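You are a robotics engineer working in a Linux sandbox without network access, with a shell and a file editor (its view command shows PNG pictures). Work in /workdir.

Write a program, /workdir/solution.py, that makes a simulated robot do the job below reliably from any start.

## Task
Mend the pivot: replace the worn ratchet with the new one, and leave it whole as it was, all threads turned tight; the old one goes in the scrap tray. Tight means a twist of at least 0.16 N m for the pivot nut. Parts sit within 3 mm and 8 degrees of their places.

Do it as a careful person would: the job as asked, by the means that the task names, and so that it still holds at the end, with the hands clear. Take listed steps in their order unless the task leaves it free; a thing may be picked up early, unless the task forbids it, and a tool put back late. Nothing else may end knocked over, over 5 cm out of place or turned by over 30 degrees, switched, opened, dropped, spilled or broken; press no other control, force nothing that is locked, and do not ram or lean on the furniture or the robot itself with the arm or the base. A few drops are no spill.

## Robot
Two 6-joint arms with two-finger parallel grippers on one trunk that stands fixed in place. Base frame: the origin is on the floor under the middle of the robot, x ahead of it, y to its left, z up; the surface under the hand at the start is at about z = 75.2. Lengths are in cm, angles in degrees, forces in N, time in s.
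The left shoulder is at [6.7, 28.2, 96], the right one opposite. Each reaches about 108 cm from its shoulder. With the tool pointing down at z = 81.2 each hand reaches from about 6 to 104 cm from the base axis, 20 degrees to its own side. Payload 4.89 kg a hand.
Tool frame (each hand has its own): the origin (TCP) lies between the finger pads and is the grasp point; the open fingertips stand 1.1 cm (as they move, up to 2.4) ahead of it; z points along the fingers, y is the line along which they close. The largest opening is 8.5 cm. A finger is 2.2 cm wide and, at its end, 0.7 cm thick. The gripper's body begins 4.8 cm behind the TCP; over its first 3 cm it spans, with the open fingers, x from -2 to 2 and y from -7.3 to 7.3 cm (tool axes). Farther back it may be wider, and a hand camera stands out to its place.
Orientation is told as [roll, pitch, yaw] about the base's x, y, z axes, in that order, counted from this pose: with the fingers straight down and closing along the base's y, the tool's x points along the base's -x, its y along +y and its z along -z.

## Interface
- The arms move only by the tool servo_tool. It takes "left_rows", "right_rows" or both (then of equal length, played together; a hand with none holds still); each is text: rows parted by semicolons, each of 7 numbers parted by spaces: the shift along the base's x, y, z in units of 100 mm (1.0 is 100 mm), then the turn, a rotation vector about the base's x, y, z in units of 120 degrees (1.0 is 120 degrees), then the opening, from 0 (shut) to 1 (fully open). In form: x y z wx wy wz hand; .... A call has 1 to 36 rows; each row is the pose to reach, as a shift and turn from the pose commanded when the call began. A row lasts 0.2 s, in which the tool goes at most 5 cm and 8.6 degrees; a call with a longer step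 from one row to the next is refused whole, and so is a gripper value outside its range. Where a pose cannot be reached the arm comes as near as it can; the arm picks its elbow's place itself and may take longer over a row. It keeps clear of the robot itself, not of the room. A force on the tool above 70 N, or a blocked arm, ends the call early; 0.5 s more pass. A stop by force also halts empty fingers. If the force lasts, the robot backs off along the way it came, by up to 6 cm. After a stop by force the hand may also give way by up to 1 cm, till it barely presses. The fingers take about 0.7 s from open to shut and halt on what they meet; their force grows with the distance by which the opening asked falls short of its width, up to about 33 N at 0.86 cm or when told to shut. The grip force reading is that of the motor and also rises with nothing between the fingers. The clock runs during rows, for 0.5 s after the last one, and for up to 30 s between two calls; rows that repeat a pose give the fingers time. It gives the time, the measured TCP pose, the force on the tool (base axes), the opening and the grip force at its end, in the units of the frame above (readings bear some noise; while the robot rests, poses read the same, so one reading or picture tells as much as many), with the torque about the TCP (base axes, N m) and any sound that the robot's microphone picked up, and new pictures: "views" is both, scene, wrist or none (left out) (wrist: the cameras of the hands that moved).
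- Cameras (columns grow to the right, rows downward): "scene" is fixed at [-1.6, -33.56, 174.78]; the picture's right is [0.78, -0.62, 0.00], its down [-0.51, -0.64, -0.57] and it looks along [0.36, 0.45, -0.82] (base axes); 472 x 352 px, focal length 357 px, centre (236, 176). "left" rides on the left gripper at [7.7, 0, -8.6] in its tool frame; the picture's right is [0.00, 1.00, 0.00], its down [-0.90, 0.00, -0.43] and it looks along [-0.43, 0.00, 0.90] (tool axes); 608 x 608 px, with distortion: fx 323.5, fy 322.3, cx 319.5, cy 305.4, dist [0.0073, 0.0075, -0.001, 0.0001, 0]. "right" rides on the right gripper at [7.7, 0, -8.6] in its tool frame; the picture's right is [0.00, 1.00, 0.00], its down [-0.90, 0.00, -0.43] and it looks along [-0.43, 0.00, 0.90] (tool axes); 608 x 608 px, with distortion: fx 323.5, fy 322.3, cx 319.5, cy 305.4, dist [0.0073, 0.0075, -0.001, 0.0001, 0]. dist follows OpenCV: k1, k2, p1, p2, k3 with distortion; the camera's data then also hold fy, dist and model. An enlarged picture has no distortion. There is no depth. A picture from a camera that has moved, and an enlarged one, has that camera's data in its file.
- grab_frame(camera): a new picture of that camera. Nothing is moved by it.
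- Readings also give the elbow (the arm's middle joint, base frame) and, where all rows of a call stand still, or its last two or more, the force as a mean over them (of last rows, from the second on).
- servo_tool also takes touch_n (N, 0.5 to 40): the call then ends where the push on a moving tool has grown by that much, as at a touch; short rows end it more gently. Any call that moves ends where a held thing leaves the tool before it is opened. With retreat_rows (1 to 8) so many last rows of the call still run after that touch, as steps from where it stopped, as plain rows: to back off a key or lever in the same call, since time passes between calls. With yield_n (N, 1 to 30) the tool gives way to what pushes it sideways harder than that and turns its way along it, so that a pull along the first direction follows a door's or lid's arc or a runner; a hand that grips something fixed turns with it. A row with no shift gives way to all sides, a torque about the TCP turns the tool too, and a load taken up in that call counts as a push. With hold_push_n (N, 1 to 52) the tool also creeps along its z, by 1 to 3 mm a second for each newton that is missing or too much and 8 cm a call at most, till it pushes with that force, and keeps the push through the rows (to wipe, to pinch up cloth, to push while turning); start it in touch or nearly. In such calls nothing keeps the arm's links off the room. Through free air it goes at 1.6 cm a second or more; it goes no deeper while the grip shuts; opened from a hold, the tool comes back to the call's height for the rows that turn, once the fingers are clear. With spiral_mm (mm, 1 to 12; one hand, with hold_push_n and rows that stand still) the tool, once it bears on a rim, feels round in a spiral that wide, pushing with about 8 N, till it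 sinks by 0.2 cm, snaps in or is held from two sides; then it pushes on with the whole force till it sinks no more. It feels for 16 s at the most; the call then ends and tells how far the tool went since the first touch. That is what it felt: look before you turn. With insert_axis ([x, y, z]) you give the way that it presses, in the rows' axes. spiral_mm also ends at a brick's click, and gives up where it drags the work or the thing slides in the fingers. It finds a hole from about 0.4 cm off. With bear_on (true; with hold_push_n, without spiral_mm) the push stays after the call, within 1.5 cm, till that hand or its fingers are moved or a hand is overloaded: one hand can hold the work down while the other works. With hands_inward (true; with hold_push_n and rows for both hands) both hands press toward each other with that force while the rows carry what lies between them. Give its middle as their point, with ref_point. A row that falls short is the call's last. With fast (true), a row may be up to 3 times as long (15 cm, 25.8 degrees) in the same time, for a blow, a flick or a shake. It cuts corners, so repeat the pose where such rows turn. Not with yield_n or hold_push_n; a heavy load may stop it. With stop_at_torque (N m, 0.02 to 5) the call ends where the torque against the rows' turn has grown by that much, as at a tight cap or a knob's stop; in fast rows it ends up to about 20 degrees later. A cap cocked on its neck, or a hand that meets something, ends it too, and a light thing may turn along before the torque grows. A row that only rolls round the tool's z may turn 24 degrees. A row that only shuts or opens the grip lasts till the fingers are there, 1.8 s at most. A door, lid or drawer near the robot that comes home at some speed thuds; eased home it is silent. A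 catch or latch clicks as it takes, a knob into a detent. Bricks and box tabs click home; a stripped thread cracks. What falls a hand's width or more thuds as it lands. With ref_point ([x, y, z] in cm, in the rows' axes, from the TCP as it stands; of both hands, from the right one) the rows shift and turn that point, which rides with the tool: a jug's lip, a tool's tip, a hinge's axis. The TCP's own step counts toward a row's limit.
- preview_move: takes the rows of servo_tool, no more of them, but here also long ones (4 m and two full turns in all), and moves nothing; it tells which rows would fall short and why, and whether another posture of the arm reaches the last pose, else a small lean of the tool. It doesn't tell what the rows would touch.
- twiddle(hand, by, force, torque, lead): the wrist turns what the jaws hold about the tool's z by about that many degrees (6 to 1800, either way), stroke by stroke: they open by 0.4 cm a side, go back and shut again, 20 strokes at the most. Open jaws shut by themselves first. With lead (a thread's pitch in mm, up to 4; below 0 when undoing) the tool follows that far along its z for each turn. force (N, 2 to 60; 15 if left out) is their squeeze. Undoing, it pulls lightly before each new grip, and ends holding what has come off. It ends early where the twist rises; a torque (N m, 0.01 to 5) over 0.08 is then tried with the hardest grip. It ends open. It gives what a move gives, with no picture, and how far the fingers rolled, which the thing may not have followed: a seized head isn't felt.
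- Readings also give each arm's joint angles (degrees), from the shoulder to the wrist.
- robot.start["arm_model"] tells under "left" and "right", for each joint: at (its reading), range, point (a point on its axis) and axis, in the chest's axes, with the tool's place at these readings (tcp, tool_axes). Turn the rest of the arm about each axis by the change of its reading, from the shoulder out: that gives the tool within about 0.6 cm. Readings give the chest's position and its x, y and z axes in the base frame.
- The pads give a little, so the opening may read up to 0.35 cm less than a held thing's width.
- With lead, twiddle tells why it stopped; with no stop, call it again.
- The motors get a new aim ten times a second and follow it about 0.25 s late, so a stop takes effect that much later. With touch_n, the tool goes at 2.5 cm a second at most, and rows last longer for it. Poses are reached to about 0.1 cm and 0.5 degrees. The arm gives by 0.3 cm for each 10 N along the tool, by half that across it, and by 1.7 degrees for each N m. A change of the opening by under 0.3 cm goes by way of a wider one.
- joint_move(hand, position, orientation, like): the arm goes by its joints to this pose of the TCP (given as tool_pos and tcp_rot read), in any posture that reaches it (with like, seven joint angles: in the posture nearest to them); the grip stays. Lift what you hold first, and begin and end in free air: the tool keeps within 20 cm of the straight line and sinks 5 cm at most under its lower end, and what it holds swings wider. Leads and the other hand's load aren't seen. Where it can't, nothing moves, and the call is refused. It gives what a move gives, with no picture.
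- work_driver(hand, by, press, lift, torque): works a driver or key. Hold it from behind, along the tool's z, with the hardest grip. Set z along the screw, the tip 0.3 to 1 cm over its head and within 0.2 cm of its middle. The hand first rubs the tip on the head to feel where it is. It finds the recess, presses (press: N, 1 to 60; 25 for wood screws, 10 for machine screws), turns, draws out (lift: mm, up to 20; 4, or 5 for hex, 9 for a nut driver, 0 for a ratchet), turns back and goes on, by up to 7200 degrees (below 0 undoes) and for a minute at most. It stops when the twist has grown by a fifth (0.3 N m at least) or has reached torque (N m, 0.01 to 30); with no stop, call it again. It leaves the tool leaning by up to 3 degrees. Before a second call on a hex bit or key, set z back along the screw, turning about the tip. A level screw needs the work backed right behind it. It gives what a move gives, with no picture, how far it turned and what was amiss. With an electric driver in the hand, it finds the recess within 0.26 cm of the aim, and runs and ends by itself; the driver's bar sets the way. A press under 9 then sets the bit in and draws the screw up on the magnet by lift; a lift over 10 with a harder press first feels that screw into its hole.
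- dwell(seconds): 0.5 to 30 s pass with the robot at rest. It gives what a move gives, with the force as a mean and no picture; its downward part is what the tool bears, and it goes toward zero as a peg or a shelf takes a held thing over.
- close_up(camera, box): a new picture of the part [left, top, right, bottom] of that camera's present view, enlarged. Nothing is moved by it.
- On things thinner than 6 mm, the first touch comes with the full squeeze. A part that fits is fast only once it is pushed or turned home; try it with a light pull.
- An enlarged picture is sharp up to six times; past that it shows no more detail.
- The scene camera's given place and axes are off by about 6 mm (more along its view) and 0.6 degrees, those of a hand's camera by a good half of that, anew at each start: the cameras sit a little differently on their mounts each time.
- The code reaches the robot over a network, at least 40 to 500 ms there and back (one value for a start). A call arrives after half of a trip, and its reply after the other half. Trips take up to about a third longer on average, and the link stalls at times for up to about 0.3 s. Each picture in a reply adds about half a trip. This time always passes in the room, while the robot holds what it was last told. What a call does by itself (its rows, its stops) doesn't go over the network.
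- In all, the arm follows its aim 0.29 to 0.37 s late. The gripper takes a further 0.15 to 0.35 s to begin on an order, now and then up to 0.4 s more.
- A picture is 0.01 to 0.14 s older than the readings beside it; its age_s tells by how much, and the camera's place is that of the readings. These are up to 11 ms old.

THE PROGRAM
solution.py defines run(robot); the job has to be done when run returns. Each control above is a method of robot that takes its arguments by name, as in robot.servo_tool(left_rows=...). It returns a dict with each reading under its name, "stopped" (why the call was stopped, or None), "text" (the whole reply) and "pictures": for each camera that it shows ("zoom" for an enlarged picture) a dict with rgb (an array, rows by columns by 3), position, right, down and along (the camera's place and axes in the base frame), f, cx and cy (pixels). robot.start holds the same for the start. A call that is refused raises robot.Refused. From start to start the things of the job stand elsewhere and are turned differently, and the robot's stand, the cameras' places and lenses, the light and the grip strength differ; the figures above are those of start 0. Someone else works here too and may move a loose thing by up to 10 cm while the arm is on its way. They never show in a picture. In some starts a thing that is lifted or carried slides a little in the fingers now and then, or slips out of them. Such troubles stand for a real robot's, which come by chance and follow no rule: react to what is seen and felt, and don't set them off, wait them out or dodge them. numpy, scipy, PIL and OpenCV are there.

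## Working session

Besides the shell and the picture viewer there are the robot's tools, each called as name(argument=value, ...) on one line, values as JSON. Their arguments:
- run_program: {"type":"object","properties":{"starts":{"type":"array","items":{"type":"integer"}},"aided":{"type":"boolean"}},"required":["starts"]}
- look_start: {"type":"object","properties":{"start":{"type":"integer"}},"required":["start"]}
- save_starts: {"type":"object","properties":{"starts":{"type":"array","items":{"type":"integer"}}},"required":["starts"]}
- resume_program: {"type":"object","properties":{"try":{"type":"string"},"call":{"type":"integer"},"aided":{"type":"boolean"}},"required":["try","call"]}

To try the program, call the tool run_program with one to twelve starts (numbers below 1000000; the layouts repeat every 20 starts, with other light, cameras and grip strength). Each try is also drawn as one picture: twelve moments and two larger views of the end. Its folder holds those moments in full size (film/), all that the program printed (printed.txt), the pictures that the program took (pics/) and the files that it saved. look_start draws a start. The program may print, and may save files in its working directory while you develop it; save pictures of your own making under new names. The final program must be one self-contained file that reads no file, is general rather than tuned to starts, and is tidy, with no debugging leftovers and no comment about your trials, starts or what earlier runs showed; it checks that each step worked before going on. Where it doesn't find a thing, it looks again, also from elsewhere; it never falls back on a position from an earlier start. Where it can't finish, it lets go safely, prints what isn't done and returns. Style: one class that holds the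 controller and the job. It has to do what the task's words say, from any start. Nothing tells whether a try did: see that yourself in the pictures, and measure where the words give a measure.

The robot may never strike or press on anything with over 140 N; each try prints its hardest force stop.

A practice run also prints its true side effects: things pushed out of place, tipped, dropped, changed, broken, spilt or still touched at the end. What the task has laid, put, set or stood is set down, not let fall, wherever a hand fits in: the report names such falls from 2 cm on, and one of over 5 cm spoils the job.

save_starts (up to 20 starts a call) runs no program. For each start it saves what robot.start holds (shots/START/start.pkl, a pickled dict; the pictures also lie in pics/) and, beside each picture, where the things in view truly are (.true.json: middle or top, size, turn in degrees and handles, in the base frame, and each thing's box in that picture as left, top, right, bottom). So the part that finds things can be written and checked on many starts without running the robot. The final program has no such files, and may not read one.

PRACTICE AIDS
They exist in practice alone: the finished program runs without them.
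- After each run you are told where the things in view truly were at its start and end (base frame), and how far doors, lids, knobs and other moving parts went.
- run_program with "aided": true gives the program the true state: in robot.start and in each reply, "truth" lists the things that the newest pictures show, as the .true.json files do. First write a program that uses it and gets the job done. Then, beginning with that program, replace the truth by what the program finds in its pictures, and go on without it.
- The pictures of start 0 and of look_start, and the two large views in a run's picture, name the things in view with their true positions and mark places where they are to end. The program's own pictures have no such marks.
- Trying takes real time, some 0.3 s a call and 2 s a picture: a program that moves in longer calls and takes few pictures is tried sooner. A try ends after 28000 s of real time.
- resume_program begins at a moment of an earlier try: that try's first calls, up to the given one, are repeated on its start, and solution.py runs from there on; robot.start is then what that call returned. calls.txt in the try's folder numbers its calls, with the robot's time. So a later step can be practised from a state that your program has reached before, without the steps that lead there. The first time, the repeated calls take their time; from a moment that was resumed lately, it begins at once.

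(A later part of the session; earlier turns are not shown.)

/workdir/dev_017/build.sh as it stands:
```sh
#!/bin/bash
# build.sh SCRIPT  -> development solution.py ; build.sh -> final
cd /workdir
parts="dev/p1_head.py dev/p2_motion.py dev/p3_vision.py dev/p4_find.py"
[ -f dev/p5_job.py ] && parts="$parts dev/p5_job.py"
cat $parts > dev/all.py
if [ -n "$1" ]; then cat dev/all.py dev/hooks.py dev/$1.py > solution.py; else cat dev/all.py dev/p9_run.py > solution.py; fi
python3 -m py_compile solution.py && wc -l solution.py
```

```bash
cd /workdir; cat dev/p4_find.py
```

```text
    # ------------------------------------------------------------------ the pivot

    def helmet_in(self, view):
        """Area and middle of the largest green thing in a view."""
        level = self.board_z + 0.6 * PLATE_ABOVE_BOARD
        for patch in self.blobs(self.coloured(view.image, "green"), 400)[:1]:
            middle = self.on_level(view, patch.mean(axis=0), level)
            return len(patch) * self.grain(view, middle) ** 2, middle
        return 0.0, None

    def pivot_in(self, view):
        """The pivot as seen from above: the nut on its cover, beside the red pawl."""
        plate_z = self.board_z + PLATE_ABOVE_BOARD
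        green = cv2.dilate(self.coloured(view.image, "green").astype(np.uint8), np.ones((25, 25)))
        for patch in self.blobs(self.coloured(view.image, "red"), 30)[:8]:
            pawl = self.on_level(view, patch.mean(axis=0), plate_z + PAWL_TOP)
            area = len(patch) * self.grain(view, pawl) ** 2
            if not 0.6 < area < 9.0 or not green[patch[:, 1].astype(int), patch[:, 0].astype(int)].any():
                continue
            close = self.look(view.hand, pawl, 16.0)
            guess = self.frame((*pawl[:2], plate_z + SEAT[NUT]))
            likeness, nut = self.match(close, NUT, guess, PAWL_OFFSET + 1.5, cell=0.07)
            away = nut[:2, 3] - pawl[:2]
            if likeness > 0.2 and abs(np.linalg.norm(away) - PAWL_OFFSET) < 1.2:
                return self.frame((*nut[:2, 3], plate_z), yaw=np.degrees(np.arctan2(away[1], away[0])))
        return None

    def find_pivot(self, hand):
        """Look for the pivot from over the helmet, then from all along the bench."""
        views = [self.view_of(side, self.lens[side]) for side in SIDE]
        middle = max((self.helmet_in(view) for view in views), key=lambda seen: seen[0])[1]
        stations = [(45.0, y) for y in (0.0, -20.0, 20.0)] + [(60.0, 0.0)]
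        for attempt in range(2 * len(stations) + 2):
            if attempt >= 2 and attempt % 2 == 0 or middle is None:
                middle = stations[(attempt // 2 - 1) % len(stations)]
            place = (np.clip(middle[0], 30.0, 65.0), np.clip(middle[1], -30.0, 30.0), self.travel_z())
            self.travel(hand, self.tool_frame(place, 0.0))
            view = self.look(hand)
            self.pivot = self.pivot_in(view)
            if self.pivot is not None:
                return
            middle = self.helmet_in(view)[1]
        raise RuntimeError("the pivot is nowhere to be seen")

    def feel(self, hand, point, yaw, doubt):
        """The height at which the shut fingertips touch, within doubt of a point's."""
        self.opening[hand] = 0.0
        self.move(hand, self.aimed(point, (0, 0, self.tip(0) + doubt), yaw), pace=0.8)
        if not self.rise(hand, -1.8 * doubt, pace=0.12, touch_n=2.0):
            raise RuntimeError("the fingers feel nothing")
        height = self.tool(hand)[2, 3] - self.tip(0)
        self.rise(hand, 3.0)
        self.opening[hand] = FULL_OPENING
        return height

    def calibrate(self, hand):
        """Find how the camera sits on the hand, and the exact place of the pivot, by
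        feeling the top of the nut and looking at it from several sides."""
        top = self.apply(self.on_stud(SEAT[NUT]), (0, 0, THICK[NUT]))
        nominal, views, marks, felt = self.mount[hand], [], [], None

        def mark(view, reach, depth):
            guess = self.frame(top - [0, 0, THICK[NUT]])
            likeness, pose = self.match(view, NUT, guess, reach)
            support, pose = self.refine([view], NUT, pose, (1, 1, depth, 1.5, 1.5, 0.01))
            if likeness < 0.2 or support < 0.3:
                return None
            return self.project(view, self.apply(pose, (0, 0, THICK[NUT])))

        def misses(numbers):
            errors = [numbers[3:] / (0.4, 0.4, 0.8, 0.5, 0.5, 0.5)]
            errors.append([(numbers[2] - top[2]) / 2.0 if felt is None else (numbers[2] - felt) / 0.01])
            self.mount[hand] = self.nudged(nominal, numbers[3:])
            for view, pixel in zip(views, marks):
                view.camera = view.tool @ self.mount[hand]
                if pixel is not None:
                    errors.append((self.project(view, numbers[:3]) - pixel) * self.grain(view, top) / 0.015)
            return np.concatenate(errors)

        def solve():
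            fit = least_squares(misses, np.append(top, np.zeros(6)), loss="soft_l1", f_scale=3.0)
            misses(fit.x)
            return fit.x[:3]

        self.opening[hand] = FULL_OPENING
        for yaw, spot in CALIBRATION_VIEWS:
            self.travel(hand, self.aimed(top, spot, yaw))
            views.append(self.look(hand, top, 9.0))
            marks.append(mark(views[-1], 1.5, 0.5))
            top = solve()
        if sum(pixel is not None for pixel in marks) < len(marks) - 2:
            raise RuntimeError("the nut does not show clearly")

        felt = self.feel(hand, top, CALIBRATION_VIEWS[-1][0], 2.5)
        top = solve()
        marks[:] = [mark(view, 0.3, 0.05) for view in views]
        top = solve()

        cover = self.frame(top - [0, 0, THICK[NUT] + THICK[COVER]], yaw=self.heading(self.pivot))
        cover = self.refine(views, COVER, cover, (0.1, 0.1, 0.1, 2, 2, 0.01), reach=0.2)[1]
        self.pivot = self.frame(top, cover[:3, :3]) @ self.frame((0, 0, -SEAT[NUT] - THICK[NUT]))
        tabs = [self.match(view, CARRIER, self.on_stud(SEAT[CARRIER]), 0.05, np.arange(-24, 25, 2.0))
                for view in views]
        tab = max(tabs, key=lambda found: found[0])[1]
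        self.pivot = tab @ self.frame((0, 0, -SEAT[CARRIER]))
        self.pivot[:3, 3] += top - self.apply(self.pivot, (0, 0, SEAT[NUT] + THICK[NUT]))
        self.board_z = self.pivot[2, 3] - PLATE_ABOVE_BOARD

    def facing(self, heading):
        """The tool's yaw along a heading, or against it where the wrist needs that."""
        return heading if abs(heading) < YAW_LIMIT else self.wrap(heading, 180.0)

    def stud_yaw(self):
        """The yaw at which the fingers close across the line from the pawl to the guide pin."""
        return self.facing(self.heading(self.pivot))

    def sight_posts(self, hand):
        """Bring the pivot's place up to date from a look at the stud and the guide pin."""
        for spot in ((4.5, 0, 5.5), (5.5, 2.5, 7.0), (5.5, -2.5, 7.0)):
            tip = self.apply(self.pivot, (0, 0, STUD_TOP))
            self.travel(hand, self.aimed(tip, spot, self.stud_yaw()))
            view = self.look(hand, self.apply(self.pivot, (1.0, 0, 2.0)), 9.0)
            pin_shows = CARRIER not in self.stack
            spins = np.arange(-16, 17, 2.0) if pin_shows else (0.0,)
            likeness, pose = self.match(view, POSTS, self.pivot, 1.5, spins, 0.03)
            support, pose = self.refine([view], POSTS, pose, (1, 1, 0.001, 0.01, 0.01, 3 if pin_shows else 0.01))
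            if likeness > 0.3 and support > 0.4:
                self.pivot, self.sighted_by = pose, hand
                return
        raise RuntimeError("the stud does not show")

    # ------------------------------------------------------------------ the parts

    def sight(self, hand, name, guess, reach, depth, tilt, known=True, earlier=(), least=0.3):
        """Look for a part within reach of the guess; its height and tilt may be off by about
        depth and tilt. Returns its pose, or None, and the view."""
        view = self.look(hand, self.apply(guess, (0, 0, THICK[name])), 2 * (EXTENT[name] + reach + 1.0))
        likeness, pose = self.match(view, name, guess, reach, self.spins(name, known), 0.04 + 0.01 * reach)
        spread = (1, 1, depth, tilt, tilt, 5 if name in (CARRIER, NEW) else 0.01)
        support, pose = self.refine([*earlier, view], name, pose, spread, 0.12 + 0.1 * depth)
        found = likeness > least and support > 0.42 and self.has_colour(view, name, pose)
        return pose if found else None, view

    def on_top(self, hand, name, height, reach=1.2):
        """The pose of a part that sits on the stud at about that height, or None."""
        self.opening[hand] = min(FULL_OPENING, WIDTH[name] + 3.0)
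        guess = self.on_stud(height)
        top = self.apply(guess, (0, 0, THICK[name]))
        self.travel(hand, self.aimed(top, (1.5, 0, 5.0 + STUD_TOP - SEAT[name] - THICK[name]), self.stud_yaw()))
        return self.sight(hand, name, guess, reach, 0.25, 0.5 if name == NUT else 2.0,
                          least=0.52 if name in (NUT, COVER) else 0.3)[0]

    def find_on_stud(self, hand, name, height):
        """The pose of the top part of the stack. If it is missing, its place counts as unknown."""
        pose = self.on_top(hand, name, height)
        if pose is None:
            self.stack.remove(name)
            self.last_seen[name] = self.pivot[:3, 3]
            raise RuntimeError(f"the {name} does not show on the stud")
        self.centre_pivot(pose)
        return pose

    def centre_pivot(self, pose):
        """Bring the pivot's place up to date from a part that sits on the stud."""
        aside = self.apply(np.linalg.inv(self.pivot), pose[:3, 3]) * [1, 1, 0]
        self.pivot = self.pivot @ self.frame(aside)

    def height_of(self, pose):
        return float(self.apply(np.linalg.inv(self.pivot), pose[:3, 3])[2])

    def in_hand(self, hand, name):
        """The pose of the held part in the tool frame. One that does not show level between
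        the fingers is taken to hang as low as it can."""
        for reach in (0.8, 2.0):
            guess = self.tool(hand) @ self.hold[hand]
            pose, view = self.sight(hand, name, guess, reach, 0.5, 1.5 if name == NUT else 4.0,
                                    least=0.52 if name == CARRIER else 0.38)
            if pose is not None:
                self.hold[hand] = np.linalg.inv(view.tool) @ pose
                return self.hold[hand]
        self.hold[hand][2, 3] = self.tip(WIDTH[name]) + EXTENT[name]
        raise RuntimeError(f"the {name} does not show level between the fingers")

    def survey(self, hand, ahead, aside, yaw):
        """A picture of the bench from high up on the hand's own side of the helmet."""
        place = (self.pivot[0, 3] + ahead, self.pivot[1, 3] + SIDE[hand] * aside, self.travel_z())
        self.travel(hand, self.tool_frame(place, yaw))
        return self.look(hand)

    def candidates(self, view, name):
        """Poses on the bench at which the view looks most like the part, best first."""
        spins = np.arange(0.0, 360.0, 15.0) if name == CARRIER else self.spins(name, False)[::2]
        found = []
        for shift in np.mgrid[-24:25:8, -24:25:8, 0:1].reshape(3, -1).T:
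            guess = self.frame(np.append(view.tool[:2, 3], self.board_z) + shift)
            pixel = self.project(view, guess[:3, 3])
            if (pixel > 0).all() and (pixel < view.image.shape[1::-1]).all():
                found.append(self.match(view, name, guess, 4.2, spins, 0.12))
        found = [entry for entry in found if entry[0] > 0.15 and self.has_colour(view, name, entry[1])]
        return [pose for likeness, pose in sorted(found, key=lambda entry: -entry[0])]

    def search(self, name):
        """Look all over the bench for a part, first where it was last."""
        last = self.last_seen.get(name, self.pivot[:3, 3] + (-15, -19, 0))[:2] - self.pivot[:2, 3]
        stations = [(hand, *place) for hand in SIDE for place in SEARCH_VIEWS[hand]]
        stations.sort(key=lambda at: np.linalg.norm(last - (at[1], SIDE[at[0]] * at[2])))
        for hand, ahead, aside in stations:
            self.opening[hand] = FULL_OPENING
            overview = self.survey(hand, ahead, aside, -SIDE[hand] * 90.0)
            for guess in self.candidates(overview, name)[:4]:
                pose = self.sight(hand, name, guess, 4.0, 0.6, 3.0, known=False, least=0.6)[0]
                if pose is not None and all(np.linalg.norm(pose[:2, 3] - other.pose[:2, 3]) > 1.5
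                                            for other in self.lying.values()):
                    self.last_seen[name] = pose[:3, 3]
                    self.lying[name] = self.plan_grip(overview, name, pose)
                    return
        raise RuntimeError(f"the {name} is nowhere to be seen")

    def find_tray(self, hand):
        """The frame of the scrap tray's floor, x along its longer side."""
        rim_z = self.board_z + TRAY_RIM
        for ahead, aside in ((-14, 17), (0, 22), (-18, 0), (-14, 28)):
            view = self.survey(hand, ahead, aside, 0.0)
            for patch in self.blobs(self.coloured(view.image, "red"), 800):
                flat = self.on_level(view, patch, rim_z)[:, :2].astype(np.float32)
                middle, sides, turn = cv2.minAreaRect(flat)
                if np.abs(np.sort(sides)[::-1] - TRAY_SIZE).max() < 1.5:
                    yaw = self.wrap(turn + (0.0 if sides[0] > sides[1] else 90.0), 180.0)
                    return self.frame((*middle, self.board_z + TRAY_FLOOR), yaw=yaw)
        raise RuntimeError("the scrap tray is nowhere to be seen")

    # ------------------------------------------------------------------ room on the bench

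    def free_space(self, view, level, bare=False):
        """A function that tells how far points on a level are from anything that shows there.
        With bare, only the light grey of the bench counts as free."""
        half, cell = 40.0, 0.2
        middle = np.append(view.tool[:2, 3], level)
        flat = self.flatten(view, self.frame(middle), half, cell)
        shade = np.log(flat.mean(axis=2) + 10.0)
        slope = np.hypot(cv2.Sobel(shade, cv2.CV_32F, 1, 0), cv2.Sobel(shade, cv2.CV_32F, 0, 1)) / 8
        free = (slope < 0.1) & (flat.max(axis=2) > 20)
        if bare:
            free &= self.coloured(flat, "grey") & (shade > np.log(75))
        gaps = cv2.distanceTransform(free.astype(np.uint8), cv2.DIST_L2, 5) * cell

        def gap(points):
            index = np.clip(np.round((points[..., :2] - middle[:2] + half) / cell).astype(int), 0, len(gaps) - 1)
            return gaps[index[..., 1], index[..., 0]]
        return gap

    def finger_marks(self, breadth, yaw):
        """Where the open fingers come down beside a part of that breadth, from its middle."""
        marks = [(x, side * (breadth / 2 + y), 0) for x in (-1, 0, 1) for y in (0.6, 1.1, 1.6) for side in (-1, 1)]
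        return self.apply(self.frame(yaw=yaw), marks)

    def between_fingers(self, name, pose, yaw):
        """The middle and the breadth of what fingers at that yaw close on."""
        rim = self.apply(self.frame(yaw=self.heading(pose) - yaw), self.rim(name))
        across = rim[np.abs(rim[:, 0]) < FINGER_WIDTH / 2 + 0.15, 1]
        middle = self.apply(self.frame(pose[:3, 3], yaw=yaw), (0, (across.max() + across.min()) / 2, 0))
        return middle, max(np.ptp(across), WIDTH[name])

    def grip_pose(self, middle, breadth, yaw, slant):
        """The tool pose that takes a part from the bench, leaning by slant toward its camera."""
        inward = FINGER_WIDTH / 2 - slant / SLANTS[-1]
        corner = self.apply(self.frame(middle, yaw=yaw), (-inward, 0, TIP_CLEARANCE))
        return self.aimed(corner, (FINGER_WIDTH / 2, 0, self.tip(breadth)), yaw, -slant)

    def plan_grip(self, view, name, pose):
        """Choose the hand, yaw and slant with most room to take a part where it lies,
        unlike the grips that have failed there."""
        place, options = pose[:3, 3], []
        gap = self.free_space(view, place[2] + THICK[name])
        yaws = self.heading(self.pivot) + np.arange(0, 360, 15)
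        if name == CARRIER:
            yaws = np.append(yaws, self.heading(pose) + np.array([0, 180]))
        failed = [grip for grip in self.failed_grips if np.linalg.norm(grip.pose[:2, 3] - place[:2]) < 1.5]
        for hand, yaw, slant in product(SIDE, self.wrap(yaws), SLANTS):
            if abs(yaw) > YAW_LIMIT or SIDE[hand] * (place[1] - self.pivot[1, 3]) < -22.0:
                continue
            middle, breadth = self.between_fingers(name, pose, yaw)
            room = self.room(hand, self.grip_pose(middle, breadth, yaw, slant), breadth + 1.2)
            crowded = (gap(middle + self.finger_marks(breadth, yaw)) < 0.15).mean()
            again = sum(np.exp(-(self.wrap(grip.yaw - yaw, 180) / 20) ** 2 - ((grip.slant - slant) / 30) ** 2)
                        for grip in failed)
            crosswise = abs(self.wrap(yaw - self.heading(pose if name == CARRIER else self.pivot), 180))
            oblique = abs(self.wrap(yaw - self.heading(self.pivot), 90)) > 1 and name != CARRIER
            merit = (min(room, 1.5) - 4 * crowded - 0.03 * slant - 2.5 * again - 0.4 * oblique
                     - 0.002 * crosswise - 0.6 * (name == CARRIER and crosswise > 25)
                     - 0.001 * abs(yaw - self.stud_yaw()) - 0.1 * (hand != self.worker))
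            if room > -0.3:
                options.append((merit, SimpleNamespace(pose=pose, hand=hand, yaw=yaw, slant=slant)))
        if not options:
            raise RuntimeError(f"no hand has room to take the {name}")
        return max(options, key=lambda option: option[0])[1]

    def survey_bench(self, hand):
        """Note where the bench is free on the hand's side."""
        if not self.held[hand]:
            self.opening[hand] = FULL_OPENING
        ahead, aside = PARKING_VIEW[hand]
        view = self.survey(hand, ahead, aside, 0.0)
        places = np.mgrid[-20:9:0.5, -8:8.1:0.5, 0:1].reshape(3, -1).T + np.append(view.tool[:2, 3], self.board_z)
        self.bench[hand] = places, self.free_space(view, self.board_z, bare=True)

    def plan_parking(self, hand, name):
        """The roomiest free place on the bench for the held part, and the yaw to lay it at."""
        if hand not in self.bench:
            self.survey_bench(hand)
        places, gap = self.bench[hand]
        yaw = -SIDE[hand] * 90.0
        marks = places[:, None] + self.footprint(hand, name, yaw)
        margins = gap(marks).min(axis=1)
        for other, plan in self.lying.items():
            distances = np.linalg.norm(marks - plan.pose[:3, 3], axis=2).min(axis=1)
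            margins = np.minimum(margins, distances - EXTENT[other])
        merits = np.minimum(margins, 3.5) - 0.02 * np.linalg.norm(places - self.pivot[:3, 3], axis=1)
        for index in np.argsort(-merits):
            if margins[index] > 0.5 and all(
                    self.room(hand, self.grip_pose(places[index], WIDTH[name], yaw, slant), WIDTH[name] + 1.2) > 0.7
                    for slant in {0.0, self.slant(hand)}):
                return places[index], yaw
        raise RuntimeError(f"there is no free place for the {name}")

    def footprint(self, hand, name, yaw):
        """Points that the held part and the fingers cover when it is laid down at that yaw."""
        marks = [self.finger_marks(WIDTH[name], yaw), self.arc(WIDTH[name] / 2 - 0.4, 0, 12), np.zeros((1, 3))]
        if name == CARRIER:
            heading = self.heading(self.tool_frame((0, 0, 0), yaw) @ self.hold[hand])
            marks.append(self.apply(self.frame(yaw=heading), [(x, y, 0) for x in (2.5, 3.7) for y in (-0.4, 0.4)]))
        return np.vstack(marks)
```

```bash
cd /workdir; cat dev/p5_job.py; cat dev/p9_run.py
```

```text
    # ------------------------------------------------------------------ taking and laying

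    def over_stud(self, point, ahead):
        """The tool pose along the stud that has the point so far ahead of the TCP."""
        turn = self.frame(yaw=self.stud_yaw() - self.heading(self.pivot))[:3, :3]
        return self.frame(point, self.pivot[:3, :3] @ turn @ POINTING_DOWN) @ self.frame((0, 0, -ahead))

    def come_down(self, hand, breadth, tool):
        """Bring the open fingers down round a part. Returns whether nothing stopped them early."""
        self.opening[hand] = breadth + 1.1
        if not self.move(hand, tool @ self.frame((0, 0, -1.6)), pace=0.8, touch_n=8.0):
            self.move(hand, tool, pace=0.2, touch_n=4.0)
        return self.apply(np.linalg.inv(self.tool(hand)), tool[:3, 3])[2] < 0.25

    def draw_off(self, hand, length):
        """Draw the held part straight up, feeling for a snag."""
        name = self.held[hand]
        if self.slide(hand, -length * self.aim[hand][:3, 2], 0.3, touch_n=8.0):
            self.release(hand)
            raise RuntimeError(f"the {name} sticks")
        if not self.holds(hand):
            raise RuntimeError(f"the {name} slipped from the fingers")

    def take_off(self, hand, name):
        """Lift the top part off the stud."""
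        if name == NUT:
            self.unscrew(hand)
        else:
            pose = self.find_on_stud(hand, name, SEAT[name])
            pose[2, 3] += SEAT[name] - self.height_of(pose)
            tool = self.over_stud(pose[:3, 3], self.tip(WIDTH[name]) + TIP_CLEARANCE)
            if not self.come_down(hand, WIDTH[name], tool):
                raise RuntimeError(f"a finger met something beside the {name}")
            self.grip(hand, name, pose)
        self.stack.remove(name)
        self.draw_off(hand, STUD_TOP + 1.0 - self.held_height(hand))

    def held_height(self, hand):
        return self.height_of(self.tool(hand) @ self.hold[hand])

    def pick_up(self, name):
        """Take a part from where it lies on the bench. Returns the hand that holds it."""
        plan = self.lying.pop(name)
        hand = plan.hand
        self.last_seen[name] = plan.pose[:3, 3]
        self.failed_grips.append(plan)
        breadth = self.between_fingers(name, plan.pose, plan.yaw)[1]
        self.opening[hand] = min(breadth + 2.0, FULL_OPENING)

        def tool_for(pose):
            return self.grip_pose(*self.between_fingers(name, pose, plan.yaw), plan.yaw, plan.slant)

        def sight_from(back, guess, reach, earlier=()):
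            self.travel(hand, tool_for(guess) @ self.frame((0, 0, -back)))
            return self.sight(hand, name, guess, reach, 0.4, 2.0, earlier=earlier, least=0.4)

        pose, view = sight_from(RUN_IN, plan.pose, 2.0)
        if pose is not None:
            self.opening[hand] = breadth + 1.1
            closer = sight_from(4.0, pose, 0.8, [view])[0]
            pose = sight_from(RUN_IN, pose, 2.0)[0] if closer is None else closer
        if pose is None:
            raise RuntimeError(f"the {name} is not where it was")
        if not self.come_down(hand, breadth, tool_for(pose)):
            raise RuntimeError(f"a finger met something beside the {name}")
        self.grip(hand, name, pose)
        self.draw_off(hand, 1.8)
        self.failed_grips.pop()
        return hand

    def lay(self, hand, name, place, yaw):
        """Set the held part down at a place, by touch. Returns the pose in which it lies."""
        self.travel(hand, self.aimed(place + [0, 0, 4.0], self.hold[hand][:3, 3], yaw, -self.slant(hand)))
        if not any(self.rise(hand, -depth, pace, touch_n=3.0) for depth, pace in ((2.8, 0.5), (3.0, 0.15), (4.0, 0.15))):
            raise RuntimeError(f"nothing bears the {name}")
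        pose = self.tool(hand) @ self.hold[hand]
        if pose[2, 3] > place[2] + 1.6:
            self.bench.pop(hand, None)
            raise RuntimeError(f"something lies where the {name} should go")
        self.release(hand)
        self.rise(hand, 4.0, pace=1.0)
        guess = self.frame((*pose[:2, 3], np.clip(pose[2, 3], place[2] - 1.0, place[2])), yaw=self.heading(pose))
        pose = self.sight(hand, name, guess, 2.0, 0.3, 3.0, known=False, least=0.4)[0]
        if pose is None:
            raise RuntimeError(f"the {name} does not lie where it was set down")
        return pose

    def holder(self, name):
        return next((hand for hand in SIDE if self.held[hand] == name), None)

    def get(self, name, hand):
        """Have the part level in a hand, wherever it is. Returns that hand."""
        self.locate(name)
        if name in self.stack:
            self.take_off(hand, name)
        hand = self.holder(name) or self.pick_up(name)
        if self.askew(hand):
            self.park(hand, name)
            hand = self.pick_up(name)
        return hand

    def locate(self, name):
        """Find a part whose place is not known: on the stud or on the bench."""
        if name in self.stack or name in self.lying or self.holder(name):
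            return
        near = name in self.last_seen and np.linalg.norm(self.last_seen[name] - self.pivot[:3, 3]) < 20.0
        next_up = abs(sum(THICK[part] for part in self.stack) - SEAT[name]) < 0.1
        height = self.nut_height if name == NUT else SEAT[name]
        if near and next_up and self.on_top(self.worker, name, height) is not None:
            self.stack.append(name)
        else:
            self.search(name)

    def park(self, hand, name):
        place, yaw = self.plan_parking(hand, name)
        pose = self.lay(hand, name, place, yaw)
        if name == CARRIER:
            yaw = self.facing(self.heading(pose))
        self.lying[name] = SimpleNamespace(pose=pose, hand=hand, yaw=yaw, slant=0.0)

    # ------------------------------------------------------------------ the thread

    def roll(self, hand, degrees, pace=22.5):
        """Set the fingers, then turn about the stud."""
        count = int(np.ceil(max(abs(degrees) / pace, 1)))
        self.send(hand, np.linspace(np.zeros(6), np.append(np.zeros(3), self.pivot[:3, 2] * degrees), count + 1))

    def turn_nut(self, hand, degrees, press, limit, pace=22.5):
        """Turn the nut (above 0 undoes) and follow its thread, bearing on it with press newtons
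        to steady the helmet. Returns whether a torque of limit ended the turn."""
        turns = np.linspace(0, degrees, int(np.ceil(abs(degrees) / pace)) + 1)
        turns = np.append(turns, degrees)
        lifts = turns / 360 * THREAD_PITCH
        lifts[:-1] -= press / ARM_STIFFNESS
        before, axis = self.wound(hand), self.pivot[:3, 2]
        stopped = self.send(hand, np.hstack([np.outer(lifts, axis), np.outer(turns, axis)]), stop_at_torque=limit)
        self.nut_height = max(SEAT[NUT], self.nut_height + (self.wound(hand) - before) / 360 * THREAD_PITCH)
        return stopped

    def steadying(self, hand):
        """The press that the grip on the nut can pass on without sliding."""
        return min(12.0, 0.4 * self.reading[f"{hand}_grip_force"])

    def reach_nut(self, hand):
        """Bring the open fingers down round the nut on the stud."""
        pose = self.find_on_stud(hand, NUT, self.nut_height)
        if abs(self.height_of(pose) - self.nut_height) > 0.25:
            self.nut_height = max(self.height_of(pose), SEAT[NUT])
        tool = self.over_stud(self.on_stud(self.nut_height)[:3, 3], self.tip(NUT_FLATS) + NUT_CLEARANCE)
        if not self.come_down(hand, WIDTH[NUT], tool):
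            raise RuntimeError("a finger met something beside the nut")

    def take_flats(self, hand, way):
        """Wind the open fingers back for a stroke (way 1 undoes, -1 tightens) and shut them
        across two flats of the nut. Returns the turn that the wrist has room for."""
        turn = -way * NUT_FACE * np.floor((way * self.wound(hand) + WRIST_RANGE) / NUT_FACE)
        goal = self.on_stud(self.nut_height + self.tip(NUT_FLATS) + NUT_CLEARANCE)[:3, 3]
        for _ in range(3):
            self.opening[hand] = WIDTH[NUT] + 1.0
            self.roll(hand, turn)
            if np.linalg.norm(goal - self.aim[hand][:3, 3]) > 0.06:
                self.slide(hand, goal - self.aim[hand][:3, 3], 0.3)
            self.set_fingers(hand, 0.0)
            if not self.spans(hand, NUT):
                raise RuntimeError("the fingers did not close on the nut")
            if self.reading[f"{hand}_opening"] < NUT_FLATS + 0.15:
                break
            turn = way * NUT_FACE / 2
        return way * WRIST_RANGE - self.wound(hand)

    def nut_is_loose(self, hand):
        """Pull lightly on the nut: one that is off its thread follows."""
        return not self.slide(hand, 0.5 * self.pivot[:3, 2], 0.07, touch_n=3.0)

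    def unscrew(self, hand):
        self.reach_nut(hand)
        for _ in range(STROKES):
            turn = self.take_flats(hand, 1)
            last_turns = self.nut_height + turn / 360 * THREAD_PITCH > STUD_SHOULDER - 0.16
            press, limit = (3.0, 0.2) if last_turns else (self.steadying(hand), 0.4)
            if (self.turn_nut(hand, turn, press, limit) or last_turns) and self.nut_is_loose(hand):
                ahead = self.tip(NUT_FLATS) + NUT_CLEARANCE
                self.grip(hand, NUT, self.tool(hand) @ self.frame((0, 0, ahead), POINTING_DOWN))
                return
        raise RuntimeError("the nut does not come off")

    def start_thread(self, hand):
        """Turn the held nut on the tip of the stud, and check that the thread holds it."""
        self.nut_height = self.held_height(hand)
        before = self.wound(hand)
        if self.turn_nut(hand, -WRIST_RANGE - before, 5.0, 0.2, pace=12.0):
            self.turn_nut(hand, before - self.wound(hand), 0.0, 0.3, pace=12.0)
        if self.nut_is_loose(hand):
            self.rise(hand, 1.0)
            raise RuntimeError("the nut does not take the thread")

    def twist(self, hand):
        """The mean tightening torque that the hand keeps on the nut."""
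        torques = [self.reading[f"{hand}_wrist_torque"]]
        torques += [self.call("dwell", seconds=0.5)[f"{hand}_wrist_torque"] for _ in range(2)]
        return float(np.mean(torques, axis=0) @ self.pivot[:3, 2])

    def tighten(self, hand):
        """Run the nut down, slowly near its seat, then turn it on in small steps until it is tight."""
        self.reach_nut(hand)
        for _ in range(STROKES):
            turn = self.take_flats(hand, -1)
            near_seat = self.nut_height + turn / 360 * THREAD_PITCH < SEAT[NUT] + 0.1
            if self.turn_nut(hand, turn, self.steadying(hand), 0.12, pace=9.5 if near_seat else 22.5):
                break
        for _ in range(4):
            turn = self.take_flats(hand, -1)
            depth = self.steadying(hand) / ARM_STIFFNESS
            self.slide(hand, -depth * self.pivot[:3, 2], 0.2)
            for _ in range(min(int(-turn / 9), 12)):
                self.roll(hand, -9.0, pace=3.0)
                twist = self.twist(hand)
                if twist > NUT_TORQUE:
                    break
            self.slide(hand, depth * self.pivot[:3, 2], 0.2)
            self.set_fingers(hand, WIDTH[NUT] + 1.0)
            if twist > NUT_TORQUE:
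                self.rise(hand, 3.0)
                return
        raise RuntimeError("the nut does not come tight")

    # ------------------------------------------------------------------ fitting

    def fit(self, hand, name):
        """Thread the held part on the stud and lower it until it bears."""
        seat = STUD_SHOULDER - 0.2 if name == NUT else SEAT[name]
        for _ in range(3):
            if self.sighted_by != hand:
                self.sight_posts(hand)
            self.sighted_by = None
            self.travel(hand, self.threading(hand, name, STUD_TOP + 1.2))
            hold = self.in_hand(hand, name)
            if self.askew(hand):
                raise RuntimeError(f"the {name} has turned in the fingers")
            self.move(hand, self.threading(hand, name, STUD_TOP + 0.5), pace=0.3)
            axis = self.pivot[:3, 2]
            proud = max(0.0, self.tip(WIDTH[name]) - hold[2, 3]) if name in (NEW, RING) else 0.0
            for turn, touch in ((0, 3.0), (0, 5.0), (2.5, 4.0), (-5, 4.0), (7.5, 4.0), (-10, 4.0)):
                if turn:
                    self.slide(hand, 0.2 * axis, 0.2)
                    self.roll(hand, turn)
                self.slide(hand, (seat - 0.4 - self.held_height(hand)) * axis, 0.12, touch_n=touch)
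                height = self.held_height(hand)
                if height < seat + proud + 0.25:
                    return
                if height > STUD_SHOULDER and touch > 3.0:
                    break
            self.draw_off(hand, STUD_TOP + 1.2 - height)
        raise RuntimeError(f"the {name} does not go on the stud")

    def threading(self, hand, name, height):
        """The tool pose that has the held part in line with the stud, at that height."""
        tool, hold = self.over_stud(self.pivot[:3, 3], 0.0), self.hold[hand]
        if name == CARRIER:
            turn = self.wrap(self.heading(self.pivot) - self.heading(tool @ hold))
            tool = self.stepped(tool, np.append(np.zeros(3), turn * self.pivot[:3, 2]))
        tool[:3, 3] += self.on_stud(height)[:3, 3] - (tool @ hold)[:3, 3]
        return tool

    # ------------------------------------------------------------------ the job

    def set_aside(self, name):
        self.locate(name)
        if name in self.stack:
            self.survey_bench(self.worker)
            self.take_off(self.worker, name)
        if self.holder(name):
            self.park(self.holder(name), name)

    def scrap(self, name):
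        self.locate(name)
        tray = self.find_tray(self.holder(name) or self.scrapper)
        hand = self.get(name, self.scrapper)
        pose = self.lay(hand, name, tray[:3, 3], self.wrap(self.heading(tray) + 90.0, 180.0))
        inside = self.apply(np.linalg.inv(self.find_tray(hand)), pose[:3, 3])[:2]
        if (np.abs(inside) > np.divide(TRAY_SIZE, 2) - WIDTH[name] / 2).any():
            raise RuntimeError(f"the {name} does not lie in the tray")
        self.lying[name] = SimpleNamespace(pose=pose)

    def put_on(self, name):
        """Put a part on the stud. One that is still held from a failed try is gripped afresh."""
        if self.holder(name):
            self.park(self.holder(name), name)
        self.locate(name)
        if name in self.stack:
            return
        self.opening[self.lying[name].hand] = FULL_OPENING
        self.sight_posts(self.lying[name].hand)
        hand = self.get(name, self.worker)
        self.fit(hand, name)
        if name == NUT:
            self.start_thread(hand)
        self.release(hand)
        self.stack.append(name)
        height = self.nut_height if name == NUT else SEAT[name]
        self.slide(hand, (STUD_TOP + 1.0 - height) * self.pivot[:3, 2], 1.0)
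        if name != NUT:
            self.find_on_stud(hand, name, height)

    def secure(self):
        """Put the nut on and turn it tight; then feel whether the stack is as low as it was."""
        self.put_on(NUT)
        self.tighten(self.worker)
        top = self.on_stud(SEAT[NUT] + THICK[NUT])[:3, 3]
        excess = self.feel(self.worker, top, self.stud_yaw(), 1.2) - top[2]
        if excess > 0.25:
            self.nut_height = SEAT[NUT] + excess
            self.take_off(self.worker, NUT)
            raise RuntimeError("the nut binds above its seat")

    def back_off(self):
        """After a mishap: note what has left the fingers, and lift the hands clear."""
        for hand in SIDE:
            if not self.holds(hand):
                self.held[hand] = None
                if self.opening[hand] == 0.0:
                    self.set_fingers(hand, self.reading[f"{hand}_opening"] + 1.0)
            self.withdraw(hand)

    def persist(self, step, *arguments):
        """Do a step, starting it afresh after each mishap."""
        for attempt in range(TRIES):
            try:
                if attempt:
                    self.back_off()
                return step(*arguments)
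            except RuntimeError as mishap:
                if attempt == TRIES - 1:
                    raise
                print(f"Trying again: {mishap}.")

    def prepare(self):
        self.find_pivot("right")
        for hand in ("left", "right"):
            self.calibrate(hand)

    def steps(self):
        return ([("find the pivot", self.prepare), ("find the new ratchet", self.locate, NEW)]
                + [(f"take off the {name}", self.set_aside, name) for name in (NUT, COVER, CARRIER, RING)]
                + [("put the worn ratchet in the scrap tray", self.scrap, WORN)]
                + [(f"put on the {name}", self.put_on, name) for name in (NEW, RING, CARRIER, COVER)]
                + [("put on the nut and turn it tight", self.secure)])

    def clear_hands(self):
        """Set down whatever is still held, and bring both hands away from the work."""
        self.back_off()
        for hand in SIDE:
            if self.held[hand]:
                self.park(hand, self.held[hand])
        for hand in SIDE:
            self.rest(hand)

    def mend(self):
        steps = self.steps()
        try:
            while steps:
                self.persist(*steps[0][1:])
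                steps.pop(0)
            print("Done: the new ratchet is in, the nut is tight, and the worn ratchet is in the tray.")
        except (RuntimeError, ValueError, cv2.error) as mishap:
            print(f"Not done ({mishap}): " + "; ".join(step[0] for step in steps) + ".")
        try:
            self.persist(self.clear_hands)
        except (RuntimeError, ValueError, cv2.error) as mishap:
            print(f"Not done ({mishap}): bring the hands clear.")


def run(robot):
    PivotMender(robot).mend()
```

```bash
cd /workdir; cp -r dev dev_025; dev/build.sh; cat dev/hooks.py; cat dev/s8.py; cat dev/drops.py; cat dev/off.py; cat dev/lg.sh; cat dev/ed.py; ls runs | tail -30
```

```text
1359 solution.py


# ======================= development hooks (not part of the final program) =======================
import pickle, time, traceback
np.set_printoptions(precision=3, suppress=True, linewidth=200)
WATCH = False; LOUD = False
class Budget(BaseException): pass
say = print
LOG = open('log.txt', 'w', buffering=1)
def print(*a, **k):
    say(*a, file=LOG)
    if LOUD and a and isinstance(a[0], str) and a[0].startswith(('Trying again', 'Not done', 'Done')): say(*[str(x)[:110] for x in a])
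class Spy:
    def __init__(s, robot, budget):
        s.r = robot; s.start = dict(robot.start); s.Refused = robot.Refused; s.n = 0; s.budget = budget; s.truth = {}; s.clock = 0; s.m = None; s.t0 = time.time()
        if 'left' not in s.start.get('pictures', {}) or 'scene' not in s.start['pictures']:
            s0 = pickle.load(open('/workdir/shots/0/start.pkl', 'rb')); s.start['pictures'] = s0['pictures']; s.start.setdefault('arm_model', s0['arm_model'])
            if 'left_tool_pos' not in s.start: s.start.update({k: v for k, v in robot.dwell(seconds=0.5).items() if k != 'pictures'})
    def __getattr__(s, name):
        def f(**k):
            s.n += 1
            if s.n > s.budget: raise Budget()
            o = getattr(s.r, name)(**k)
            s.clock = o.get('clock', s.clock)
            t = o.get('truth')
            if t:
                if isinstance(t, dict): t = t.get('things', t)
                s.truth = {x['name']: x for x in t}
            if name not in ('grab_frame', 'close_up'):
                h = k.get('hand') or ('left' if 'left_rows' in k else 'right')
                extra = {a: b for a, b in k.items() if not a.endswith('_rows') and a != 'hand'}
                print(f"#{s.n} t={s.clock:.0f} {name[:5]} {h[0]}", o[h+'_tool_pos'], o[h+'_tcp_rot'], 'F', o[h+'_ft_force'], 'T', o[h+'_wrist_torque'], 'o', o[h+'_opening'], 'g', o[h+'_grip_force'], extra or '', ('STOP ' + (o['stopped'][:30] + ' touch' if ASKED_STOPS[0] in o['stopped'] else o['stopped'])) if o['stopped'] else '',
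                      {a: b for a, b in o.items() if not a.startswith(('left', 'right', 'chest', 'stop')) and a not in ('clock', 'text', 'pictures', 'truth')} or '')
            else: s.last_picture = list(o['pictures'].values())[0]
            return o
        return f
def fmt(p): return f"{p[:3,3]} hd {PivotMender.heading(p):.1f} tilt {np.degrees(p[:2,2]).round(1)}"
class Dev(PivotMender):
    def look(s, hand, point=None, span=None):
        v = super().look(hand, point, span); v.n = s.robot.n
        pic = dict(s.robot.last_picture); ok, jpg = cv2.imencode('.png', pic.pop('rgb'))
        pickle.dump(dict(pic=pic, png=jpg, hand=hand, mount=s.mount[hand], pivot=s.pivot, stack=list(s.stack), white=s.white[hand], truth=s.robot.truth), open(f'v{v.n:03d}.pkl', 'wb'))
        return v
    def match(s, view, name, pose, reach, spins=(0.0,), cell=0.04):
        r = super().match(view, name, pose, reach, spins, cell); s.last_match = r[0]
        return r
    def refine(s, views, name, pose, spread, reach=0.12):
        r = super().refine(views, name, pose, spread, reach); v = views[-1]
        t = s.robot.truth.get(name)
        inhand = s.held[v.hand] == name
        print(f"   see v{[w.n for w in views]} {name}: match {getattr(s,'last_match',0):.2f} support {r[0]:.2f}", fmt(r[1]), ('in tool ' + fmt(np.linalg.inv(v.tool @ s.frame((0,0,0), POINTING_DOWN)) @ r[1])) if inhand else '', ('truth', t['centre'], t['yaw'], t['tilt']) if t else '')
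        im = np.clip(v.image[..., ::-1], 0, 255).astype(np.uint8).copy()
        p = s.edges(name, s.apply(np.linalg.inv(r[1]), v.camera[:3, 3]))[0]
        for u in s.project(v, s.apply(r[1], p)): cv2.circle(im, (int(u[0]*8), int(u[1]*8)), 8, (255, 0, 255), -1, cv2.LINE_AA, 3)
        cv2.putText(im, f"{name} {r[0]:.2f}", (5, 55), 0, .8, (0, 255, 255), 2)
        cv2.imwrite(f"o{v.n:03d}.jpg", im)
        return r
    def save(s):
        pickle.dump({k: v for k, v in vars(s).items() if k not in ('robot', 'reading', 'bench') and not callable(v)}, open(f'state{s.robot.n:03d}.pkl', 'wb'))
        print(f'== state{s.robot.n:03d} real {time.time()-s.robot.t0:.0f}s stack', s.stack, 'held', s.held, 'pivot', fmt(s.pivot) if s.pivot is not None else None)
    def calibrate(s, hand):
        super().calibrate(hand)
        d = np.linalg.inv(s.frame(CAMERA_PLACE, CAMERA_AXES)) @ s.mount[hand]
        print('mount', hand, d[:3, 3], Rotation.from_matrix(d[:3, :3]).as_rotvec(degrees=True), 'offset', s.offset[hand], 'top', s.apply(s.pivot, (0, 0, 3.8))); s.save()
    def turn_nut(s, *a, **k):
        r = super().turn_nut(*a, **k)
        if WATCH: tell(s)
        return r
    def twist(s, hand):
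        r = super().twist(hand); print('   twist', round(r, 3), 'height', round(s.nut_height, 3)); return r
    def feel(s, hand, point, yaw, doubt):
        r = super().feel(hand, point, yaw, doubt); print('   felt', round(r - point[2], 3)); return r
    def fit(s, hand, name):
        super().fit(hand, name); print('   fitted', name, 'seat', SEAT[name], s.apply(np.linalg.inv(s.pivot), (s.tool(hand) @ s.hold[hand])[:3, 3]))
    def plan_grip(s, view, name, pose):
        r = super().plan_grip(view, name, pose); print('   plan', name, pose[:3, 3] - s.pivot[:3, 3], r.hand, r.yaw, r.slant); return r
    def plan_parking(s, hand, name):
        r = super().plan_parking(hand, name); print('   parking', name, r[0] - s.pivot[:3, 3], r[1]); return r
    def restore(s, f):
        d = pickle.load(open('/workdir/runs/' + f, 'rb')); d.pop('last_match', None); d.pop('near_stud', None); d.pop('aim', None); vars(s).update(d); s.aim = {h: s.tool(h) for h in SIDE}
def tell(m, hand='right', names=('green helmet', 'pivot nut')):
    m.robot.grab_frame(camera='scene')
    print('   TRUTH', [(n, m.robot.truth[n]['centre'], m.robot.truth[n]['yaw'], m.robot.truth[n]['tilt']) for n in names if n in m.robot.truth])
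def whole(m, first=0, last=99):
    for i, (text, step, *args) in enumerate(m.steps()):
        if first <= i <= last:
            print(f'===== step {i}: {text}')
            m.persist(step, *args); m.save()
    for h in SIDE: m.rest(h)
def run(robot):
    spy = Spy(robot, BUDGET); m = Dev(spy)
    try: script(m)
    except Budget: say('BUDGET EXHAUSTED')
    except Exception as e: traceback.print_exc(file=LOG); say('EXC', repr(e))
    say('real', time.time() - spy.t0, 'clock', spy.clock, 'calls', spy.n)
BUDGET = 1300
TRIES = 10
WATCH = False
ALL = ('pivot nut', 'pivot cover', 'visor carrier', 'damper ring', 'new ratchet', 'worn ratchet')
def script(m):
    rng = np.random.default_rng(int(abs(m.reading['right_tool_pos'][0] * 1000 + m.lens['right']['rgb'].sum())) + SEED)
    carry, follow, st = m.carry, m.follow, dict(on=False, last=-9, n=0)
    def carry2(hand, goal):
        st['n'] += 1
        far = np.linalg.norm(goal[:2, 3] - m.tool(hand)[:2, 3]) > 15
        st['on'] = far and st['n'] - st['last'] > 1 and rng.random() < P_DROP
        try: carry(hand, goal)
        finally: st['on'] = False
    def follow2(hand, poses, **k):
        if not st['on']: return follow(hand, poses, **k)
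        st['on'] = False; st['last'] = st['n']; name = m.held[hand]
        cutat = int(rng.integers(0, len(poses) - 1)); poses = poses[:cutat + 3][:20]; cutat = min(cutat, len(poses) - 1)
        rows = [np.append(m.step_between(m.aim[hand], p) / [10, 10, 10, 120, 120, 120], 0.0 if i < cutat else min(1, (m.reading[hand + '_opening'] + 2.5) / 8.5)) for i, p in enumerate(poses)]
        m.call('servo_tool', **{hand + '_rows': ';'.join(' '.join(f'{v:.5f}' for v in r) for r in rows)})
        m.aim[hand] = m.tool(hand); m.last_seen[name] = m.tool(hand)[:3, 3]; m.held[hand] = None
        m.opening[hand] = m.reading[hand + '_opening']
        print('DROP', name, 'from', (poses[min(cutat + 1, len(poses) - 1)][:3, 3] - m.pivot[:3, 3]).round(0))
        raise RuntimeError(f'let go of the {name} on purpose')
    m.carry, m.follow = carry2, follow2
    try: whole(m)
    finally: tell(m, names=ALL)
P_DROP, SEED = 0.45, 0
import sys, re, glob, pickle, numpy as np
run = sys.argv[1]
for d in sorted(glob.glob(f'/workdir/runs/{run}_start*'), key=lambda s: int(s.split('start')[-1])):
    L = open(d + '/log.txt').read().split('\n'); P = None; print(d.split('/')[-1])
    views = sorted(glob.glob(d + '/v*.pkl')); n = 0; out = ''; last = None; cnt = 0
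    for i, l in enumerate(L):
        m = re.match(r'#(\d+)', l)
        if m: n = int(m[1])
        m = re.search(r'pivot \[ *([-\d.]+) +([-\d.]+) +([-\d.]+) *\]', l)
        if m and l.startswith('=='): P = np.array([float(x) for x in m.groups()])
        if l.startswith('DROP'):
            name = l[5:l.index(' from')]; where = None
            for f in [f for f in views if int(re.findall(r'v(\d+)', f)[-1]) > n][:14]:
                t = pickle.load(open(f, 'rb'))['truth'].get(name)
                if t: where = ((np.array(t['centre']) - [P[0], P[1], 75.0]).round(1).tolist(), 'tilt', t['tilt']); break
            out += f'\n  #{n} {l[5:]} -> {where} '; last = None
        elif l.startswith(('Trying again', 'RuntimeError')) and 'on purpose' not in l:
            t = re.sub(r'(Trying again: |RuntimeError: |the |right |stopped in row \d+ )', '', l)[:34]
            if t != last: out += ('\n  ! ' if l.startswith('Run') else ' | ') + t
            else: out += '+'
            last = t
    print(out[1:] if out.startswith('\n') else out)
import sys, pickle, time, glob, os
exec(open('/workdir/dev/all.py').read())
np.set_printoptions(precision=3,suppress=True,linewidth=170)
def mender(start=0):
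    return PivotMender(SimpleNamespace(start=pickle.load(open(f'/workdir/shots/{start%20}/start.pkl','rb'))))
def load(m,f):
    d=pickle.load(open(f,'rb')); pic=dict(d['pic']); pic['rgb']=cv2.imdecode(d['png'],1); h=d['hand']
    m.mount[h]=d['mount']; m.white[h]=d['white']; m.pivot=d['pivot']; m.stack=d['stack']
    if m.pivot is not None: m.board_z=m.pivot[2,3]-PLATE_ABOVE_BOARD
    v=m.view_of(h,pic); v.truth=d['truth']; return v
def u8(im): return np.clip(im[...,::-1],0,255).astype(np.uint8).copy()
def grid(ims,cols,size=None):
    if size: ims=[cv2.resize(i,(size,size),interpolation=cv2.INTER_AREA) for i in ims]
    ims=ims+[np.zeros_like(ims[0])]*(-len(ims)%cols)
    cv2.imwrite('/workdir/v/a.png',np.vstack([np.hstack(ims[r:r+cols]) for r in range(0,len(ims),cols)]))
def fmt(p): return f"{p[:3,3]} hd {PivotMender.heading(p):.1f} tilt {np.degrees(p[:2,2]).round(1)}"
#!/bin/bash
# lg.sh RUN  -> compact log
sed -E -e "s/T \[[^,]*, [^,]*, ([^]]*)\]/Tz \1/" -e "s/servo //" -e "s/stopped in row ([0-9]+) \((right|left) hand\):? ?/r\1 /" -e "s/; the commanded pose is now the measured one//" -e "s/[{}',]//g" -e "s/ +/ /g" /workdir/runs/$1/log.txt | cut -c1-${2:-190}
def sub(f, a, b, count=1):
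    s=open(f).read(); assert a in s, (f, a[:60]); open(f,'w').write(s.replace(a,b,count))
def cut(f, start, end, new):
    s=open(f).read(); i=s.index(start); j=s.index(end,i) if end else len(s); open(f,'w').write(s[:i]+new+s[j:])
P1,P2,P3,P4,P5='dev/p1_head.py','dev/p2_motion.py','dev/p3_vision.py','dev/p4_find.py','dev/p5_job.py'
019_start8
019_start9
020_start2
021_start0
022_start0
023_start0
024_start0
024_start1
024_start10
024_start11
024_start2
024_start3
024_start4
024_start5
024_start6
024_start7
024_start8
024_start9
025_start0
025_start1
025_start10
025_start11
025_start2
025_start3
025_start4
025_start5
025_start6
025_start7
025_start8
025_start9
```

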